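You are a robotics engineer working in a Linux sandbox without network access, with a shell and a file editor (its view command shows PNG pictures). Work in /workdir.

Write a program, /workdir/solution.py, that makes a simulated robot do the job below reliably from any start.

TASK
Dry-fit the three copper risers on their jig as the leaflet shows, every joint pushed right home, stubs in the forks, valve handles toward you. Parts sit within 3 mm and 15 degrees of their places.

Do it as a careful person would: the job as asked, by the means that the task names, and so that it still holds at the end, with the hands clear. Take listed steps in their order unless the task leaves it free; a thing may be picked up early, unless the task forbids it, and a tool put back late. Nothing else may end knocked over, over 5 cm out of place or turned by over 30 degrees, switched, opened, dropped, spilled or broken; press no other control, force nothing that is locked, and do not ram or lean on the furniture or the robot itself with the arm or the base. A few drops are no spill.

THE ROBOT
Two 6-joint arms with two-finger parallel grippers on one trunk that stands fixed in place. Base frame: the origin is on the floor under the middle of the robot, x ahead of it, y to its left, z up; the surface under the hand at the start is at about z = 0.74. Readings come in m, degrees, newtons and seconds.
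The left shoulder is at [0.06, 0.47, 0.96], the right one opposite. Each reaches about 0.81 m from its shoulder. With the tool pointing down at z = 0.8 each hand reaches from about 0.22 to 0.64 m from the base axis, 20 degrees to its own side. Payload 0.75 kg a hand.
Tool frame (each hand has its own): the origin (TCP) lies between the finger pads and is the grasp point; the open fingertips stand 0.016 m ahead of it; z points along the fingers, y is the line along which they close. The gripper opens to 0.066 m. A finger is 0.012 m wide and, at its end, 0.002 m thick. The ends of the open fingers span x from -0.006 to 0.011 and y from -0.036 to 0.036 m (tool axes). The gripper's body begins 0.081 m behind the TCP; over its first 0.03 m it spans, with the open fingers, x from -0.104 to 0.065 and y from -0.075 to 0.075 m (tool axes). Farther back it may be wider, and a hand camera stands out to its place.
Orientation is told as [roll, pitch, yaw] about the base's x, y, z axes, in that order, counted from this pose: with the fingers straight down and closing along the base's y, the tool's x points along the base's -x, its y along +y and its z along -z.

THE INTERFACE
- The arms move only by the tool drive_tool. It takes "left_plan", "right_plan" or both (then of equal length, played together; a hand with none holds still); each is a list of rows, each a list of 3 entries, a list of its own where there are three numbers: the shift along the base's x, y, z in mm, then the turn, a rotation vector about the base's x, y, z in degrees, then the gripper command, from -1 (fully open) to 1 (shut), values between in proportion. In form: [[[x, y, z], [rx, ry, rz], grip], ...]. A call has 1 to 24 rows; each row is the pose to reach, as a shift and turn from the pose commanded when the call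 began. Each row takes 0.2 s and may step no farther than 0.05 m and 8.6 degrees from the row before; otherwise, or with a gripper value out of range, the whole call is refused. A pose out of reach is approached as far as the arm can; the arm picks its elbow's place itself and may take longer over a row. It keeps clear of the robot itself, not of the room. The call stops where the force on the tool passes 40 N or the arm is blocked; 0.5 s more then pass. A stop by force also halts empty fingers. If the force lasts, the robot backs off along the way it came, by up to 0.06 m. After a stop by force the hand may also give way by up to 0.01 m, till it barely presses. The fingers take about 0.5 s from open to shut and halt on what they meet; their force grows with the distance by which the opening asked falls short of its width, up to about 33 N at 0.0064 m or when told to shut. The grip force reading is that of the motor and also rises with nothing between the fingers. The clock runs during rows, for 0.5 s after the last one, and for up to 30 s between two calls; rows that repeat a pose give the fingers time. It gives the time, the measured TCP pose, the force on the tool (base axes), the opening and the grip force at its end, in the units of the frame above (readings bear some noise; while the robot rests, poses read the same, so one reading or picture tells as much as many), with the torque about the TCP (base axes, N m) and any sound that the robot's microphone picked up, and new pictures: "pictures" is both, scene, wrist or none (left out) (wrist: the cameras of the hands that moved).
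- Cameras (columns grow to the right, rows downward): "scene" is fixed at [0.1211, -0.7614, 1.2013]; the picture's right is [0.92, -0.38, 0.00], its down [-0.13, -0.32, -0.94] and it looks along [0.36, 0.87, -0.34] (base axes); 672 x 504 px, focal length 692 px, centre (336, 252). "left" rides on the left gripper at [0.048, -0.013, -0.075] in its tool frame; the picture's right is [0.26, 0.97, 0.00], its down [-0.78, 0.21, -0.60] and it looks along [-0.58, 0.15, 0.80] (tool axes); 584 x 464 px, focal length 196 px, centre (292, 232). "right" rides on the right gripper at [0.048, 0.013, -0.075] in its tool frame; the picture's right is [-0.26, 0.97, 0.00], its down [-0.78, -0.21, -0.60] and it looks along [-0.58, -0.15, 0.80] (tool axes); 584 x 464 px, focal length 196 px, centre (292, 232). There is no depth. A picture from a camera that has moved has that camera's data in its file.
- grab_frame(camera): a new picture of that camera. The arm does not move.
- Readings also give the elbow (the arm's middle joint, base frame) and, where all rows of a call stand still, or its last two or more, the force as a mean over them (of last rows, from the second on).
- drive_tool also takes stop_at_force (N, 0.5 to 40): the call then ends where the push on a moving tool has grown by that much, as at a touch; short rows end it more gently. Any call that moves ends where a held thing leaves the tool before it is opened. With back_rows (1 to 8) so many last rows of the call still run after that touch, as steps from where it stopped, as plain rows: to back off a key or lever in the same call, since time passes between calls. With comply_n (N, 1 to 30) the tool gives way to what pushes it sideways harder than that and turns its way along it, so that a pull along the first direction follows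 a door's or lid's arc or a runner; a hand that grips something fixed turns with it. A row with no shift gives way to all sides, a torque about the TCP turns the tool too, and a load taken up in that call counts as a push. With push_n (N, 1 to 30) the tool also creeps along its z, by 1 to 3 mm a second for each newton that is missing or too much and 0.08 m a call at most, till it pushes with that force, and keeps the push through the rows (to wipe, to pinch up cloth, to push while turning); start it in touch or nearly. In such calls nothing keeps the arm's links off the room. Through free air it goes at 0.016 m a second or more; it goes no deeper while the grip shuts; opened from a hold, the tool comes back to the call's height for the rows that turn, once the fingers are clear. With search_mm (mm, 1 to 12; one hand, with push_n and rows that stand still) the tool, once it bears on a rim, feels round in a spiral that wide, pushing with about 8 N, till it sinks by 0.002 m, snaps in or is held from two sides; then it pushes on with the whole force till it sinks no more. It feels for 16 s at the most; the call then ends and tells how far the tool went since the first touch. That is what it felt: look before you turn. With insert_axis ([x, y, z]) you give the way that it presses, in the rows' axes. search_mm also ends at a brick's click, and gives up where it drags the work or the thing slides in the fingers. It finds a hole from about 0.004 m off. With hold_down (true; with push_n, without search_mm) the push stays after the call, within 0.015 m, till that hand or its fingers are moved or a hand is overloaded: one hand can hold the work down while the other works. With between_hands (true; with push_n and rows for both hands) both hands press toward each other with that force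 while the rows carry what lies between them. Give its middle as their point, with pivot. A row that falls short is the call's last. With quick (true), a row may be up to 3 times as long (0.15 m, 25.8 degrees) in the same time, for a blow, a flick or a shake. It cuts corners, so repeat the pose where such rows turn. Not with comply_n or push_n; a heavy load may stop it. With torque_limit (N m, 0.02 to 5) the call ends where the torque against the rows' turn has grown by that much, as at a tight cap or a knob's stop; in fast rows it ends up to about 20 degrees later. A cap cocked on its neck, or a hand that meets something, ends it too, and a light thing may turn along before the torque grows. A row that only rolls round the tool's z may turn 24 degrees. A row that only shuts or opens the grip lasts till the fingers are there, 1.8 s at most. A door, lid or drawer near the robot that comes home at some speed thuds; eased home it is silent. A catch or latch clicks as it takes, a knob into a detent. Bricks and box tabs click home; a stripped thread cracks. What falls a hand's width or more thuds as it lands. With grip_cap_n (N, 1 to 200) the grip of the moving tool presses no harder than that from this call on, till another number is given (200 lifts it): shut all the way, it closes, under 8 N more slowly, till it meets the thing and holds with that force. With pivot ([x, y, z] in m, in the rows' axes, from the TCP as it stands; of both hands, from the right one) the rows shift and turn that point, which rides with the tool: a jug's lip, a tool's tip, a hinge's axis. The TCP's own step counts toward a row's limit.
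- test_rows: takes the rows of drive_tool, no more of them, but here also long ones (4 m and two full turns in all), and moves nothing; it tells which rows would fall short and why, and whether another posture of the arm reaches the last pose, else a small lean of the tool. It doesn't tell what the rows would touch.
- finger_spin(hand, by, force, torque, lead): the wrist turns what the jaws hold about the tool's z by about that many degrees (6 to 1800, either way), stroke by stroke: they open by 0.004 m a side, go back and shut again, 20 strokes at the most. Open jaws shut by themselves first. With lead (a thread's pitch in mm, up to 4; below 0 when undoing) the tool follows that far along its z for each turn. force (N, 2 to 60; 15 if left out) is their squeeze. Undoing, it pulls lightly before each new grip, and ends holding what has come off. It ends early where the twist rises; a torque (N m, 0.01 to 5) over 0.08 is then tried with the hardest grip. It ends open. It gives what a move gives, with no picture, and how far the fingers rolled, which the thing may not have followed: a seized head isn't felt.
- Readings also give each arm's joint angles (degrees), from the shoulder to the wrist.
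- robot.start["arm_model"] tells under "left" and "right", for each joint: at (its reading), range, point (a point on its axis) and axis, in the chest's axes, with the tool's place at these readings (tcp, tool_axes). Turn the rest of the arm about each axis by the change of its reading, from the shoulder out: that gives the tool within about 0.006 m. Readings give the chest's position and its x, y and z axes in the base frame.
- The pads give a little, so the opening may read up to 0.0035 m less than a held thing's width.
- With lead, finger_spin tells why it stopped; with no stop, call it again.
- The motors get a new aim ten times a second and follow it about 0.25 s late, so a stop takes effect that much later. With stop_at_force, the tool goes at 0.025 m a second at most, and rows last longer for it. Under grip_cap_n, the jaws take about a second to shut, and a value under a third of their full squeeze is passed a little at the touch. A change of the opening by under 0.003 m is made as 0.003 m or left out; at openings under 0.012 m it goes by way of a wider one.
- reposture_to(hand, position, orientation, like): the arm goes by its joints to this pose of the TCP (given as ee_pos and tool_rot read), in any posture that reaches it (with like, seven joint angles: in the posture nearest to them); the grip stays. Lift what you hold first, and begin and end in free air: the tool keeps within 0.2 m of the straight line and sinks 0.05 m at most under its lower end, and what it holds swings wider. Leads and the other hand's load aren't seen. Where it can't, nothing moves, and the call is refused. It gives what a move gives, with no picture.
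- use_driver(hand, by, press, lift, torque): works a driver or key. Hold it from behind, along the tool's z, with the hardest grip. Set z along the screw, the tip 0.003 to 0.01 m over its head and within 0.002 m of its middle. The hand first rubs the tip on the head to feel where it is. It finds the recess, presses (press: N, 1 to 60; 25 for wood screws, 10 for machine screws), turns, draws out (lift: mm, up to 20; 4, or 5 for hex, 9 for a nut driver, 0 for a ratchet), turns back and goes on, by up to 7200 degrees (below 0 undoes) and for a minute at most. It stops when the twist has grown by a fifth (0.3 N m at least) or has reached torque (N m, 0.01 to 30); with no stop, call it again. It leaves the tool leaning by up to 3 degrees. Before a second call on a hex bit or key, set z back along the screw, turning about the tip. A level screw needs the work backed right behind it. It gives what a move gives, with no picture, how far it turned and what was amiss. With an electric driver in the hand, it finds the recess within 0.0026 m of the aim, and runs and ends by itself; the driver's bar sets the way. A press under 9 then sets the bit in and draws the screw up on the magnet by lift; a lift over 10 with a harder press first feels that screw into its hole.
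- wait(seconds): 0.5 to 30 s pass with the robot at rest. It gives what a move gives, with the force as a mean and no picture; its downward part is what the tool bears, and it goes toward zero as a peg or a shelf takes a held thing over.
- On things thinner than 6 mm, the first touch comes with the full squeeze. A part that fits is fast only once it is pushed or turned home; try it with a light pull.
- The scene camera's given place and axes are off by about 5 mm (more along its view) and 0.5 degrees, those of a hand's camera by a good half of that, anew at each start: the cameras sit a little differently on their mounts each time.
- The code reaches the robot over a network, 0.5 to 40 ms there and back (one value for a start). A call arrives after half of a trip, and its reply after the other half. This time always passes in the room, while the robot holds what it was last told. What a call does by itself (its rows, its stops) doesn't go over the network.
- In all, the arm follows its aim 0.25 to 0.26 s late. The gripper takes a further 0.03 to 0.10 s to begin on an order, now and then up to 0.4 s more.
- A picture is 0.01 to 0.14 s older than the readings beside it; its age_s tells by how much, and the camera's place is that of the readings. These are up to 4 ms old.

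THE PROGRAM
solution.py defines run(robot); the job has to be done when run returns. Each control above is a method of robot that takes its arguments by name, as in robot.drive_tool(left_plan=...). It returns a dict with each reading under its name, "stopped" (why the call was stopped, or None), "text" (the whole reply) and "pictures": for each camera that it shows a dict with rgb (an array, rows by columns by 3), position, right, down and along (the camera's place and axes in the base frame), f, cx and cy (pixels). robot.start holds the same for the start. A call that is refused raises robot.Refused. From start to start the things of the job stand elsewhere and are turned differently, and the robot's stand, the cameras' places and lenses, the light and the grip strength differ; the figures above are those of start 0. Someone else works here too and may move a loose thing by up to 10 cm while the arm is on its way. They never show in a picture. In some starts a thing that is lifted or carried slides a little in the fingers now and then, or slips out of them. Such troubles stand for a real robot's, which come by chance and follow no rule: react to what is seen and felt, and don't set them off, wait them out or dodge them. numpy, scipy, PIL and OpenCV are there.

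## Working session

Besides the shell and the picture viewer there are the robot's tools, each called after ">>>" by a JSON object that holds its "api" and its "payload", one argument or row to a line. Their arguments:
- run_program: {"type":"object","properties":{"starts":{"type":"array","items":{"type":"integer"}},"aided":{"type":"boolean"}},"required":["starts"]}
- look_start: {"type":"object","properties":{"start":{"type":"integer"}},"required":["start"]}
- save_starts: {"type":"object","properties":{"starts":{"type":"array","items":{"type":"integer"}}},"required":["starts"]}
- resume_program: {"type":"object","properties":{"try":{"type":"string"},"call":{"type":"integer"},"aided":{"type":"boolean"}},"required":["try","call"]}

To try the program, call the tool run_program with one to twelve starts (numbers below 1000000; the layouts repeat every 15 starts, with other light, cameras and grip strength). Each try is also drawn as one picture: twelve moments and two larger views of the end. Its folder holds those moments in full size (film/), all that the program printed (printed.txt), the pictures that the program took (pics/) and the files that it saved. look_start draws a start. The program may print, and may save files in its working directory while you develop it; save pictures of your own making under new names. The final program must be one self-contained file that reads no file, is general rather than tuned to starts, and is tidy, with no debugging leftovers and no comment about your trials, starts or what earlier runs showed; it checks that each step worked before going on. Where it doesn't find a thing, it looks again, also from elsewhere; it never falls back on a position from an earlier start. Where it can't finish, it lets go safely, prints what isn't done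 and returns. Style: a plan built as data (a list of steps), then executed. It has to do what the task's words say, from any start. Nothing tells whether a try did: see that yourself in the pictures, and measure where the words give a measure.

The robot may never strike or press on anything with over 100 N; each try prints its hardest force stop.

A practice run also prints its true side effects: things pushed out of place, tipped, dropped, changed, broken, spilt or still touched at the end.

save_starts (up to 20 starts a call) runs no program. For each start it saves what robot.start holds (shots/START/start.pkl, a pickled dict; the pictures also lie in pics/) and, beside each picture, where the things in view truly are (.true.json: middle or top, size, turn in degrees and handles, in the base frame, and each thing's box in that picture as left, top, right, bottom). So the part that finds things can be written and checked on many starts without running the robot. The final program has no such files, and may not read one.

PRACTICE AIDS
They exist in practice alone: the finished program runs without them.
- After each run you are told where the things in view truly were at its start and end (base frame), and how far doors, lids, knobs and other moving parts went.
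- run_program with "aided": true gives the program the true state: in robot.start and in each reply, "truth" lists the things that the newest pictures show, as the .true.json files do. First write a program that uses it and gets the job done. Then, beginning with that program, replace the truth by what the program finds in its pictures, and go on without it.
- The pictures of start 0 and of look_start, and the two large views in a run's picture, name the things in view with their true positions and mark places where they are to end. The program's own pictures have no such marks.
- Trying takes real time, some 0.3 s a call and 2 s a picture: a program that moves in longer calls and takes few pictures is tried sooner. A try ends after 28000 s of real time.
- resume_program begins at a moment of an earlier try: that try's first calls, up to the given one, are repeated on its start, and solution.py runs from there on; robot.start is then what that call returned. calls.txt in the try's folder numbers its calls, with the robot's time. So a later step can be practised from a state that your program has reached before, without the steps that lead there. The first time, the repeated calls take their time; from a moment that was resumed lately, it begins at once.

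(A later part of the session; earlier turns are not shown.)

```bash
cd /workdir; cat src/h_work.py
```

```text
# ---------------------------------------------------------------- handling parts

class Handler(Planner):
    """Takes loose parts and sets them down."""

    def sights(self, arm, part):
        """Correct a resting part's place by a look from close by. Tells whether it is there."""
        view = self.look(arm)
        share = fit([view], opaque(self.things()), {part: on_bench(part, 3)}, shaky=(0.01, 0.01))[part]
        _, redness, warmth = view.tones[view.covered([part]) * view.unscreened > 0].T
        return share > 0.35 and np.mean((redness < -0.15) & (warmth > -0.25)) < 0.25

    def approach(self, arm, visit):
        self.park(self.other(arm))
        self.set_jaws(arm, visit.opening)
        self.go(arm, arm.solve(visit.tool @ shift(-BACK_OFF * Z)))

    def grip(self, arm, part, grasp, tool):
        """Shut the jaws on a part and check its width."""
        self.slide(arm, tool)
        self.settle(arm, tool, np.zeros(3), tool[:3, 2], 1.2 * MM, 1.5 * MM)
        self.set_jaws(arm, 0)
        if not -4.5 * MM < arm.width - part.shape.grasps.width[grasp] < 2.5 * MM:
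            self.let_go(arm, part.shape.grasps.width[grasp])
            raise Lost(part)
        arm.held, arm.grasp, arm.grip, arm.bias = part, grasp, inv(part.shape.grasps.tool[grasp]), np.eye(4)

    def let_go(self, arm, width=0):
        self.ease(arm)
        arm.held = None
        self.set_jaws(arm, min(max(arm.width + 2 * MM, width) + GAPE, OPEN))
        self.slide(arm, arm.pose() @ shift(-BACK_OFF * Z))

    def take(self, part, move):
        arm, visit = move.arm, move.visits[0]
        part.T = visit.pose
        self.approach(arm, visit)
        if not self.sights(arm, part):
            if part not in self.confirmed:
                raise Lost(part)
            part.T = visit.pose
        self.grip(arm, part, move.grasp, part.T @ inv(visit.pose) @ visit.tool)
        self.slide(arm, shift(visit.way[-1]) @ arm.pose())

    def in_grip(self, arm, doubt):
        """The spread of a held part."""
        tool = arm.pose()
        return spread(tool[:3, :3], np.multiply((2, 1, 2), doubt), np.multiply((2, 3, 2), doubt), tool[:3, 3] - arm.held.T[:3, 3])

    def set_down(self, arm, visit):
        """Lower the held part till it bears lightly on the bench, and leave it there."""
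        part, tool = arm.held, visit.pose @ inv(arm.grip)
        self.go(arm, arm.solve(shift(visit.way[-1]) @ tool))
        self.slide(arm, shift(5 * MM * Z) @ tool)
        self.push(arm, shift(-min(lowest((inv(self.bench) @ tool)[None], 0)[0], 2.5 * MM) * Z) @ tool, Z, 1.5)
        rest = shift((part.middle - apply(visit.pose, part.shape.middle)) * (1, 1, 0)) @ visit.pose
        self.let_go(arm)
        part.T = rest

    def stow(self, arm):
        """Set the held part down anywhere, as it is held."""
        merit = np.where(np.arange(len(arm.held.shape.grasps)) == arm.grasp, 0, np.inf)
        moves = [move for stage in self.stages(arm.held) if (move := choose_grasp([arm], [stage], merit))]
        if not moves:
            raise Trouble(f"there is no place to set the {arm.held.name} down")
        self.set_down(arm, min(moves, key=lambda move: move.cost).visits[0])

    def unblocked(self, part, move):
        """The part and its move, or those of a part that has to be moved out of the way first."""
        chosen, visits = [part], list(move.visits)
        while blockers := [thing for visit in move.visits for thing in visit.blockers if thing not in chosen]:
            clearing = self.staging(blockers[0], self.last_use(blockers[0]), shunned=visits)
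            if not clearing:
                break
            part, move = blockers[0], clearing
            chosen, visits = chosen + [part], visits + move.visits
        return part, move

    def carry(self, part, move):
        self.take(part, move)
        self.set_down(move.arm, move.visits[1])

    def fetch(self, step):
        """Get a part for a step into a hand, held as the joint needs it. Gives the hand's move."""
        for _ in range(8):
            wanted, move, direct = self.next_move(step)
            part, move = self.unblocked(wanted, move)
            if direct and part is wanted:
                self.take(part, move)
                return move
            self.carry(part, move)
        raise Trouble(f"the {step.part} does not come to hand")

    def make_room(self):
        """Move the parts that the risers would shut in to where they stay in reach."""
        for wanted in [part for part in self.loose if self.crowds_jig(part)]:
            while self.crowds_jig(wanted) and self.shut_in(wanted) and (move := self.staging(wanted, self.last_use(wanted))):
                self.carry(*self.unblocked(wanted, move))


# ---------------------------------------------------------------- making joints

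GAP, FORK, ROUNDS = 4 * MM, 48 * MM, 30
STIR = (0.5, 0.7, 0.7, 0.7, 0.5)
SPIRAL = (*np.linspace(0.5, 2.2, 13), 1.6, 0.8)


def apart(T, seat):
    """How far a part's end is out from its seat, and how far aside."""
    x, y, z = (inv(seat) @ T)[:3, 3]
    return z, np.hypot(x, y)


class Fitter(Handler):
    """Joins a held part to its riser under the other hand's camera."""

    def side_view(self, arm, place, eyes, things, screens, nearest):
        """Bring a camera to where it sees a joint from the side, across the lines of sight from other eyes."""
        probes = apply(place, np.vstack([ring(9 * MM, z * MM) for z in (6, 24)]))
        sights = unit(np.reshape(eyes, (-1, 3)) - probes.mean(0))
        self.go(arm, *viewpoints(arm, probes, things, screens, lambda way: 4 * (way @ place[:3, 2] - 0.15) ** 2
                                 + 4 * ((way @ sights.T) ** 2).sum(1), (nearest, 0.3)))

    def watch(self, arm, step, visit, spent=()):
        """Post the other hand's camera at a joint, clear of all that the holding hand is to do there."""
        part, seat = arm.held, visit.pose
        tool = seat @ inv(arm.grip)
        stops = [arm.things(arm.solve(T)) for T in (shift(visit.way[1]) @ tool, tool, tool @ shift(-BACK_OFF * Z))]
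        self.side_view(self.other(arm), seat, [apply(tool, EYE), *spent],
                       self.things() + sum(stops, arm.things()) + [Thing(part.name, part.shape, seat)],
                       opaque(self.things(part, self.mounted[step.below])) + stops[0], 0.09)

    def on_riser(self, key, doubt):
        """Put a mounted part at its place, to be fitted from there. Gives its spread, with `doubt` along x, y and z."""
        part = self.mounted[key]
        part.T = self.places[key]
        if part.name == "flange":
            return spread(np.eye(3), 0.3, 0.2)
        spin = 0.1 if part.shape.spins_freely(part.T) else 4
        return spread(np.eye(3), doubt, (2, 3, spin), part.middle - part.T[:3, 3])

    def measure(self, arm, step, pose, doubt):
        """Fit the held part and the one that takes it in both cameras. Gives the seat, as the holding arm counts it."""
        part, base = arm.held, self.mounted[step.below]
        views = [self.look(arm), self.look(self.other(arm))]
        loose = {base: self.on_riser(step.below, (3.5 if is_level(pose) else 1.5, 1.5, 1)), part: self.in_grip(arm, doubt)}
        believed = views[0].T
        views[0].T = twisted(believed, 0.6 * twist_between(believed, inv(arm.bias) @ believed))
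        part.T = views[0].T @ inv(believed) @ part.T
        shares = fit(views, opaque(self.things()), loose, [thing for thing in self.landmarks if thing is not base])
        arm.bias = believed @ inv(views[0].T)
        part.T = arm.bias @ part.T
        arm.grip = inv(arm.pose()) @ part.T
        if min(shares.values()) < 0.3:
            return None
        mouth, axis = apply(base.T @ outlet(step.base, step.part), depth(step.part) * Z), pose[:3, 2]
        if step.part == "long tube":
            fork = apply(self.places[step.riser, "flange"], -FORK * X)
            axis = unit(unit((fork - mouth) * (1, 1, 0)) + 2 * DEG * Z)
        elif step.part == "cap":
            axis = base.T[:3, 2]
        return arm.bias @ frame(swing(pose[:3, 2], axis) @ pose[:3, :3], mouth - depth(step.part) * axis)

    def hover(self, arm, seat, out, lift=0):
        """Hold the part so far out from its seat."""
        T = shift(lift * Z) @ seat @ shift(out * Z) @ inv(arm.grip)
        if norm(twist_between(arm.pose(), T) / np.repeat((10 * MM, 4 * DEG), 3)) > 1:
            self.slide(arm, T, 6 * MM)
        self.settle(arm, T, arm.grip[:3, 3], seat[:3, 2], 1.2 * MM, 2 * MM)

    def advance(self, arm, seat, out, force, radii=()):
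        """Push the held part on till it is so far out from its seat. Tells how far out it is."""
        self.push(arm, seat @ shift(out * Z) @ inv(arm.grip), seat[:3, 2], force, radii)
        return apart(arm.held.T, seat)[0]

    def peck(self, arm, seat, firm):
        """Try the part in the mouth; on a firm mouth, feel round for it. Tells whether it seems to have gone in."""
        mouth = depth(arm.held.name)
        self.hover(arm, seat, mouth + GAP)
        out = self.advance(arm, seat, mouth - (2 if firm else 6 if is_level(seat) else 4.5) * MM, 0.5)
        if firm and out > mouth - 2.5 * MM:
            out = self.advance(arm, seat, mouth - 2 * MM, 2.5, SPIRAL)
        return out < mouth - 2.5 * MM

    def press_home(self, arm, seat, place):
        """Push an entered part, and all before it, to the bottom of their sockets; then hold it at ease where it belongs."""
        seat = seat @ shift(min(apart(place, seat)[0] + MM, 0) * Z)
        if is_level(seat):
            self.advance(arm, seat, -2 * MM, 2)
            self.advance(arm, seat, -4 * MM, 4, STIR)
            out = -MM
        else:
            if self.advance(arm, seat, MM, 2, STIR) < 6 * MM:
                self.advance(arm, seat, -0.5 * MM, 5, STIR)
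            out = apart(arm.held.T, seat)[0]
        self.slide(arm, seat @ shift(out * Z) @ inv(arm.grip), 4 * MM, free=False)

    def join(self, arm, step, visit):
        """Measure and act by turns till the held part is pressed home. When that drags on, watch from elsewhere."""
        mouth, rest, spent, doubt, stale, pressed = depth(step.part), None, [], 1.5, 0, False
        self.watch(arm, step, visit)
        for _ in range(ROUNDS):
            seat = self.measure(arm, step, visit.pose, doubt)
            if seat is None:
                doubt, stale = 3, stale + 4
            else:
                (out, aside), doubt, stale = apart(arm.held.T, seat), 1, stale + 1
                if out < mouth - 2.5 * MM and aside < 3.5 * MM:
                    if pressed and out < 1.5 * MM:
                        return
                    self.press_home(arm, seat if rest is None else rest, visit.pose)
                    pressed, stale = True, stale - (not pressed)
                elif out < mouth + MM:
                    self.hover(arm, seat if rest is None else rest, mouth + GAP)
                elif aside > 2.5 * MM or out > mouth + 2.5 * GAP:
                    if step.part == "long tube" and aside > 10 * MM:
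                        self.hover(arm, seat, mouth + GAP, 17 * MM)
                    self.hover(arm, seat, mouth + GAP)
                else:
                    rest, pressed = seat, False
                    any(self.peck(arm, seat, step.base == "flange") for _ in range(1 if is_level(seat) else 3))
            if stale > 6:
                spent, doubt, stale = spent + [self.other(arm).camera()[:3, 3]], 1.5, 0
                self.watch(arm, step, visit, spent)
        raise Trouble(f"the {step} does not go home")

    def withdraw(self, arm, visit):
        """Draw the held part out of its joint, and out of the fork."""
        if apart(arm.held.T, visit.pose)[1] < 15 * MM:
            for offset in visit.way[1:]:
                self.slide(arm, shift(offset) @ visit.pose @ inv(arm.grip), 6 * MM, free=False)

    def fault(self, step, views):
        """Fit a mounted part and the one that takes it. Tells whether it is gone, or amiss, or else None."""
        part, base, place = self.mounted[step.key], self.mounted[step.below], self.places[step.key]
        loose = {base: self.on_riser(step.below, (1.5, 1.5, 1)), part: self.on_riser(step.key, 1.5 + 2 * np.abs(place[:3, 2]))}
        if fit(views, opaque(self.things()), loose, [thing for thing in self.landmarks if thing is not base])[part] < 0.35:
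            part.T = place
            return "gone"
        turned = 0 if part.shape.round else abs(twist_between(place, part.T)[5])
        if (apart(part.T, base.T @ outlet(step.base, step.part))[0] > 2 * MM or apart(part.T, place)[0] > 2.2 * MM
                or turned > (8 if "valve" in part.name else 4) * DEG):
            return "amiss"
        return None

    def look_over(self, step):
        """New pictures of a mounted part's joint, one from each hand."""
        views = []
        for arm in self.arms:
            self.park(self.other(arm))
            self.side_view(arm, self.places[step.key], [view.eye for view in views], self.things(),
                           opaque(self.things(self.mounted[step.key], self.mounted[step.below])), 0.12)
            views.append(self.look(arm))
        return views

    def fasten(self, arm, step, visit):
        """Join the held part and let go of it. Gives what is to be done next.

        When joining fails, a part that may be in its joint is left there to be reviewed. Another is drawn back.
        """
        part, failed = arm.held, False
        try:
            self.join(arm, step, visit)
        except Trouble as trouble:
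            (out, aside), failed = apart(part.T, visit.pose), True
            if arm.holds() and (out > depth(step.part) - 4 * MM or aside > 5 * MM):
                self.withdraw(arm, visit)
                raise Unjoined(trouble) from None
        self.loose.remove(part)
        self.mounted[step.key] = part
        self.let_go(arm)
        return [("review", step)] if failed or self.fault(step, [self.look(arm), self.look(self.other(arm))]) else []


# ---------------------------------------------------------------- the whole job

TRIES = {"survey": 3, "make_room": 4, "mount": 8, "review": 8, "refit": 2}


class Job(Fitter):
    """Works through the agenda. A task may give further tasks, which are done before the rest."""

    def mount(self, step):
        if step.key in self.mounted:
            return [("review", step)]
        move = self.fetch(step)
        arm, visit = move.arm, move.visits[1]
        self.go(arm, arm.solve(shift(visit.way[-1]) @ visit.pose @ inv(arm.grip)))
        return self.fasten(arm, step, visit)

    def review(self, step):
        """Look at a mounted part anew. A fault counts when two pairs of pictures show it."""
        faults = []
        while step.key in self.mounted and len(set(faults)) == len(faults):
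            faults.append(self.fault(step, self.look_over(step)))
            if not faults[-1]:
                return []
        if faults[-1:] == ["amiss"]:
            return [("refit", step)]
        self.mounted.pop(step.key, None)
        return review_below(step) + [("mount", step), ("review", step)]

    def refit(self, step):
        """Take hold of a mounted part again and seat it."""
        if step.key not in self.mounted:
            return [("mount", step)]
        part = self.mounted[step.key]
        move = choose_grasp(self.arms, [self.target(part, step)], part.shape.joining)
        if not move:
            raise Trouble(f"no hand can get at the {step}")
        arm, visit = move.arm, move.visits[0]
        self.approach(arm, visit)
        self.grip(arm, part, move.grasp, part.T @ inv(self.places[step.key]) @ visit.tool)
        self.loose.append(self.mounted.pop(step.key))
        return self.fasten(arm, step, visit)[:0] + [("review", step)]

    def recover(self, trouble):
        """Empty the hands, and look for the parts whose places are no longer known."""
        lost = [trouble.part] if isinstance(trouble, Lost) and trouble.part in self.loose else []
        for arm in self.arms:
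            if arm.held and not arm.holds():
                lost.append(arm.held)
                arm.held = None
        self.loose = [part for part in self.loose if part not in lost]
        for arm in self.arms:
            if arm.held:
                self.stow(arm)
        if lost or isinstance(trouble, Missing):
            self.search(near=lost[0].middle if lost else None)
            self.confirmed = [part for part in self.loose for old in lost if norm(part.middle - old.middle) < 8 * MM]

    def work(self, agenda):
        """Do the tasks in turn, recovering and trying again when one goes wrong. Gives those that are not done."""
        agenda, tried, skipped, trouble = list(agenda), Counter(), [], None
        while agenda:
            task = action, *steps = agenda[0]
            tried[task] += 1
            if tried[task] > TRIES[action]:
                if action in ("survey", "mount"):
                    break
                skipped += [agenda.pop(0)][:len(steps)]
                continue
            try:
                if trouble:
                    self.recover(trouble)
                agenda[:1], trouble = getattr(self, action)(*steps) or [], None
            except Trouble as new:
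                print(f"Trouble: {new}.")
                agenda[:0], trouble = review_below(*steps) if isinstance(new, Unjoined) else [], new
        return skipped + agenda

    def leave(self):
        """Set down what is held, and bring both hands clear of the work."""
        for _ in range(4):
            try:
                self.recover(None)
                return self.park(*self.arms)
            except Trouble as trouble:
                print(f"Trouble: {trouble}.")


def run(robot):
    job = Job(robot)
    undone = job.work(AGENDA)
    job.leave()
    for task in undone:
        print("Not done:", *task)
    if not undone:
        print("All three risers are fitted and checked.")
```

>>> {"api": "resume_program", "payload": {
  "try": "034_start0",
  "call": 590,
  "aided": true
}}

```text
start 0: the program did not end by itself; ended at 1371 s after 45 calls; force stops 0; side effects: none; picture: runs/038_start0/film.png
truly, at the start (base frame, m): medium cut tube middle [0.408, 0.172, 0.778], turned 90.0 degrees; medium cut tube middle [0.456, 0.218, 0.778], turned 90.0 degrees; medium cut tube middle [0.504, 0.172, 0.778], turned 90.0 degrees; bright copper tee middle [0.299, 0.065, 0.749], turned -164.0 degrees; bright copper tee middle [0.309, -0.16, 0.749], turned -178.0 degrees; bright copper elbow middle [0.367, -0.015, 0.749], turned 149.0 degrees; long cut tube middle [0.613, -0.201, 0.748], turned 8.0 degrees; bright end cap middle [0.643, 0.16, 0.747], turned -131.0 degrees; long cut tube middle [0.432, -0.066, 0.748], turned -3.0 degrees; bright end cap middle [0.629, -0.126, 0.747], turned 5.0 degrees; long cut tube middle [0.39, -0.107, 0.748], turned -11.0 degrees; bright end cap middle [0.296, -0.031, 0.747], turned 83.0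 degrees; short cut tube middle [0.465, 0.277, 0.762], turned -109.0 degrees; short cut tube middle [0.353, 0.333, 0.762], turned 53.0 degrees; red-handled ball valve middle [0.612, -0.007, 0.765], turned -178.0 degrees; water hammer arrester middle [0.512, 0.249, 0.78], turned -34.0 degrees
truly, at the end (base frame, m): medium cut tube middle [0.545, 0.0, 0.801], turned -41.0 degrees; medium cut tube middle [0.545, -0.08, 0.797], turned 90.0 degrees; medium cut tube middle [0.545, 0.08, 0.801], turned -4.0 degrees; bright copper tee middle [0.537, 0.081, 0.845], turned -90.0 degrees; bright copper tee middle [0.537, 0.0, 0.845], turned 90.0 degrees; bright copper elbow middle [0.536, -0.08, 0.836], turned 91.0 degrees; long cut tube middle [0.483, -0.08, 0.845], turned 88.0 degrees; bright end cap middle [0.442, 0.08, 0.844], turned 90.0 degrees; long cut tube middle [0.485, -0.001, 0.845], turned -27.0 degrees; bright end cap middle [0.44, -0.081, 0.844], turned 90.0 degrees; long cut tube middle [0.483, 0.081, 0.845], turned 23.0 degrees; bright end cap middle [0.452, -0.007, 0.747], turned 24.0 degrees; short cut tube middle [0.545, -0.001, 0.88], turned 140.0 degrees; short cut tube middle [0.549, 0.079, 0.889], turned -8.0 degrees; red-handled ball valve middle [0.305, 0.17, 0.765], turned -149.0 degrees; water hammer arrester middle [0.512, 0.249, 0.78], turned -34.0 degrees
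```

```bash
cd /workdir/runs/038_start0; ls; tail -30 printed.txt; cut -c1-260 exp.txt | tail -40
```

```text
0596_g.jpg
0603_g.jpg
0612_g.jpg
0620_g.jpg
0627_g.jpg
0635_g.jpg
calls.txt
cp0596.pkl
cp0603.pkl
cp0612.pkl
cp0620.pkl
cp0635.pkl
exp.txt
film
film.png
fits
pics
printed.txt
solution.py
[596 14s]   fault None 0.70 0.39 long[0.2 -0.8 -0.2|-0 -0 -0] cap[1.1 0.3 -0.1|-0 -1 2] rel 0.1 medi(545,0,801 t0 y-41) tee(537,0,845 t180 y90) long(485,-1,845 t90 y-27) shor(545,-1,880 t0 y140)
[596 14s] == review cold cap -> [] clock 1252 cpu 1
[603 33s]   fault None 0.77 0.53 long[0.5 0.0 0.1|0 -1 -0] cap[0.1 0.0 -0.7|0 -0 1] rel 1.5 medi(545,80,801 t1 y-4) cap(442,80,844 t91 y90) tee(537,81,845 t1 y-90) long(483,81,845 t89 y23) shor(549,79,889 t14 y-8)
[603 33s] == review hot cap -> [] clock 1274 cpu 2
[612 59s]   fault None 0.69 0.49 long[-0.3 -0.5 -0.3|0 -1 1] cap[-0.4 -0.7 -0.9|-0 1 1] rel 1.0 medi(545,-80,797 t1 y90) elbo(536,-80,836 t90 y91) cap(440,-81,844 t91 y90) long(483,-80,845 t89 y88)
[612 60s] == review return cap -> [] clock 1299 cpu 3
[620 82s]   fault None 0.63 0.72 tee[0.3 -0.2 0.0|1 0 -1] shor[0.6 -0.5 -0.3|0 0 0] rel -0.3 medi(545,0,801 t0 y-41) tee(537,0,845 t180 y90) long(485,-1,845 t90 y-27) shor(545,-1,880 t0 y140)
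[620 82s] == review cold short tube -> [] clock 1322 cpu 4
[627 105s]   fault gone 0.57 0.35 tee[0.3 0.4 -0.4|-1 0 0] shor[0.0 0.0 0.0|0 0 0] rel 0.4 medi(545,80,801 t1 y-4) cap(442,80,844 t91 y90) tee(537,81,845 t1 y-90) long(483,81,845 t89 y23) shor(549,79,889 t14 y-8)
[635 129s]   fault None 0.58 0.42 tee[0.3 0.4 -0.3|-1 0 -0] shor[0.6 -0.0 0.9|1 1 0] rel 1.2 medi(545,80,801 t1 y-4) cap(442,80,844 t91 y90) tee(537,81,845 t1 y-90) long(483,81,845 t89 y23) shor(549,79,889 t14 y-8)
[635 129s] == review hot short tube -> [] clock 1371 cpu 5
```

```bash
cd /workdir/runs/038_start0; tail -8 calls.txt | cut -c1-250; cat printed.txt | head; ls -la . | head -30; free -m; dmesg 2>/dev/null | tail -5; cat /workdir/dev/rig.py
```

```text
628 1351.1 s drive_tool
629 1353.0 s drive_tool
630 1358.1 s drive_tool
631 1358.1 s grab_frame
632 1363.0 s drive_tool
633 1368.5 s drive_tool
634 1370.6 s drive_tool
635 1370.6 s grab_frame
total 2392
drwxr-xr-x  5 agent agent    4096 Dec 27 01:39 .
drwxr-xr-x 56 agent agent    4096 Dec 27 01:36 ..
-rw-r--r--  1 agent agent  219014 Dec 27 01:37 0596_g.jpg
-rw-r--r--  1 agent agent  213719 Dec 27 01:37 0603_g.jpg
-rw-r--r--  1 agent agent  203312 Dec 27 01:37 0612_g.jpg
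-rw-r--r--  1 agent agent  214231 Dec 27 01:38 0620_g.jpg
-rw-r--r--  1 agent agent  214067 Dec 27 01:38 0627_g.jpg
-rw-r--r--  1 agent agent  221407 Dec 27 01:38 0635_g.jpg
-rw-r--r--  1 agent agent   14624 Jan  1  1970 calls.txt
-rw-r--r--  1 agent agent   11718 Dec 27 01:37 cp0596.pkl
-rw-r--r--  1 agent agent   11718 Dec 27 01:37 cp0603.pkl
-rw-r--r--  1 agent agent   11718 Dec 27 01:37 cp0612.pkl
-rw-r--r--  1 agent agent   11718 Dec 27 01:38 cp0620.pkl
-rw-r--r--  1 agent agent   11718 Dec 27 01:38 cp0635.pkl
-rw-r--r--  1 agent agent    1502 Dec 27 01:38 exp.txt
drwxr-xr-x  2 agent agent    4096 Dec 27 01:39 film
-rw-r--r--  1 agent agent 1038300 Jan  1  1970 film.png
drwxr-xr-x  2 agent agent    4096 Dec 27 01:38 fits
drwxr-xr-x  2 agent agent    4096 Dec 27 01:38 pics
-rw-r--r--  1 agent agent       0 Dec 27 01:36 printed.txt
-rw-r--r--  1 agent agent     211 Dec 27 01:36 solution.py
               total        used        free      shared  buff/cache   available
Mem:            3984         242        3841          13          48        3741
Swap:              0           0           0
import pickle,sys,time,traceback,os
import numpy as np, cv2
import sol
from sol import *
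np.set_printoptions(suppress=True,linewidth=220,precision=2)
SHAPES={**KINDS,**{k:v for k,v in vars(sol).items() if isinstance(v,Shape)},**{f'n{i}':v for i,v in enumerate(NEIGHBOURS)},'f0':FINGERS[0],'f1':FINGERS[1]}
NAMES={id(v):k for k,v in SHAPES.items()}
def dump(o,f):
    class P(pickle.Pickler):
        def persistent_id(s,x): return 'robot' if isinstance(x,Spy) else NAMES.get(id(x))
    with open(f,'wb') as h: P(h).dump(o)
def load(f,robot=None):
    class U(pickle.Unpickler):
        def persistent_load(s,k): return robot if k=='robot' else SHAPES.get(k,PLINTH)
    with open(f,'rb') as h: o=U(h).load()
    for x in (o if isinstance(o,tuple) else [o]):
        if isinstance(x,Body): x.robot=robot
    return o
def _state(v): return {k:x for k,x in v.__dict__.items() if k not in('tones','unscreened','colours')}
Thing.landmark=property(lambda t:t.name in('jig','flange'),lambda t,v:None)
View.__getstate__=_state
class Spy:
    "logs every call"
    def __init__(s,robot):
        s.robot=robot; s.Refused=robot.Refused; s.start=robot.start; s.t0=time.time()
        s.n=0; s.last=s.start; s.seen=s.start.get('truth',[]); s.out=open('exp.txt','w'); s.log=[]
    def __getattr__(s,name):
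        def call(**k):
            r=getattr(s.robot,name)(**k); s.n+=1; s.seen=r.get('truth') or s.seen
            s.log.append((name,k,{a:b for a,b in r.items() if a!='pictures'}))
            if 'left_ee_pos' in r: s.last=r
            snd=[l for l in r['text'].split('\n') if any(w in l for w in ('sound','click','thud','heard','stopped','reach','left the'))]
            if snd: s.say('   !!',snd)
            return r
        return call
    def say(s,*a): print(f'[{s.n} {time.time()-s.t0:.0f}s]',*a,file=s.out,flush=True)
    def truth(s,name,p):
        T=[t for t in s.seen if name in t['name']]
        if not T: return None
        t=min(T,key=lambda t:np.linalg.norm(np.array(t['centre'])-p)); return t['centre'],t['tilt'],t['yaw']
    def save(s,o,name): dump(o,f'{name}.pkl'); s.say('checkpoint',name)
    def close(s): pickle.dump(s.log,open('log.pkl','wb')); s.out.close()
def draw(v,things,scale=2,col=(0,255,255)):
    im=cv2.resize(v.rgb[...,::-1],None,fx=scale,fy=scale,interpolation=cv2.INTER_CUBIC)
    for t in things:
        e=(t.landmark or isinstance(t.shape,Kind)) and v.edges(t,things,1,1.5*MM)
        if e:
            for u in ((v.pixels(e[0])+.5)*scale).astype(int): im[u[1],u[0]]=col
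    return im
def crop(v,things,P,size=130,scale=4):
    u=np.clip(v.pixels(P).astype(int)-size//2,0,[584-size,464-size])*scale
    return draw(v,things,scale)[u[1]:u[1]+size*scale,u[0]:u[0]+size*scale]
def sheet(ims,cols,out='/workdir/tmp/m.png',scale=1):
    ims=list(ims)
    while len(ims)%cols: ims.append(np.zeros_like(ims[0]))
    cv2.imwrite(out,cv2.resize(np.vstack([np.hstack(ims[i:i+cols]) for i in range(0,len(ims),cols)]),None,fx=scale,fy=scale,interpolation=cv2.INTER_AREA))
def full(v,things,scale=1.3):
    im=cv2.resize(v.rgb[...,::-1],None,fx=scale,fy=scale,interpolation=cv2.INTER_CUBIC)
    for t in things:
        e=(t.landmark or isinstance(t.shape,Kind)) and v.edges(t,things,1,2.5*MM)
        if e:
            for u in ((v.pixels(e[0])+.5)*scale).astype(int): im[u[1]:u[1]+2,u[0]:u[0]+2]=(255,255,0) if t.landmark else (255,0,255)
    return im
def rel(j,p): return (apply(inv(j.jig.T),p)/MM).round().astype(int).tolist()
def tool(T):
    z=T[:3,2]; az=np.arctan2(z[1],z[0]); tilt=np.arccos(-z[2]); R=leaning(az,tilt,0).T@T[:3,:3]
    return f"az{az/DEG:.0f}/t{tilt/DEG:.0f}/r{np.arctan2(R[1,0],R[0,0])/DEG:.0f}"
def told(j,part,m):
    g=part.shape.grasps[m.grasp]; v=m.visits[-1]
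    return f"{part.name}@{rel(j,part.middle)[:2]} {m.arm.name[0].upper()} c{m.cost:.1f} hold{(g.middle/MM).round().astype(int).tolist()} d{norm(g.middle-g.tool[:3,3])/MM:.0f} "+' > '.join(tool(v.tool) for v in m.visits)+(f' STAGE{rel(j,apply(v.pose,part.shape.middle))}' if len(v.way)==2 else '')+''.join(f' BLOCK {b.name}' for v in m.visits for b in v.blockers)
```

```bash
cd /workdir; for r in runs/03[3-7]*; do echo $r; tail -1 $r/calls.txt | cut -c1-200; done
```

```text
runs/033_start0
327 726.0 s drive_tool
runs/033_start13
45 93.8 s drive_tool
runs/034_start0
605 1280.3 s grab_frame
runs/035_start0
606 1274.7 s grab_frame
runs/036_start0
1044 2006.9 s drive_tool
runs/037_start0
662 1441.8 s grab_frame
```

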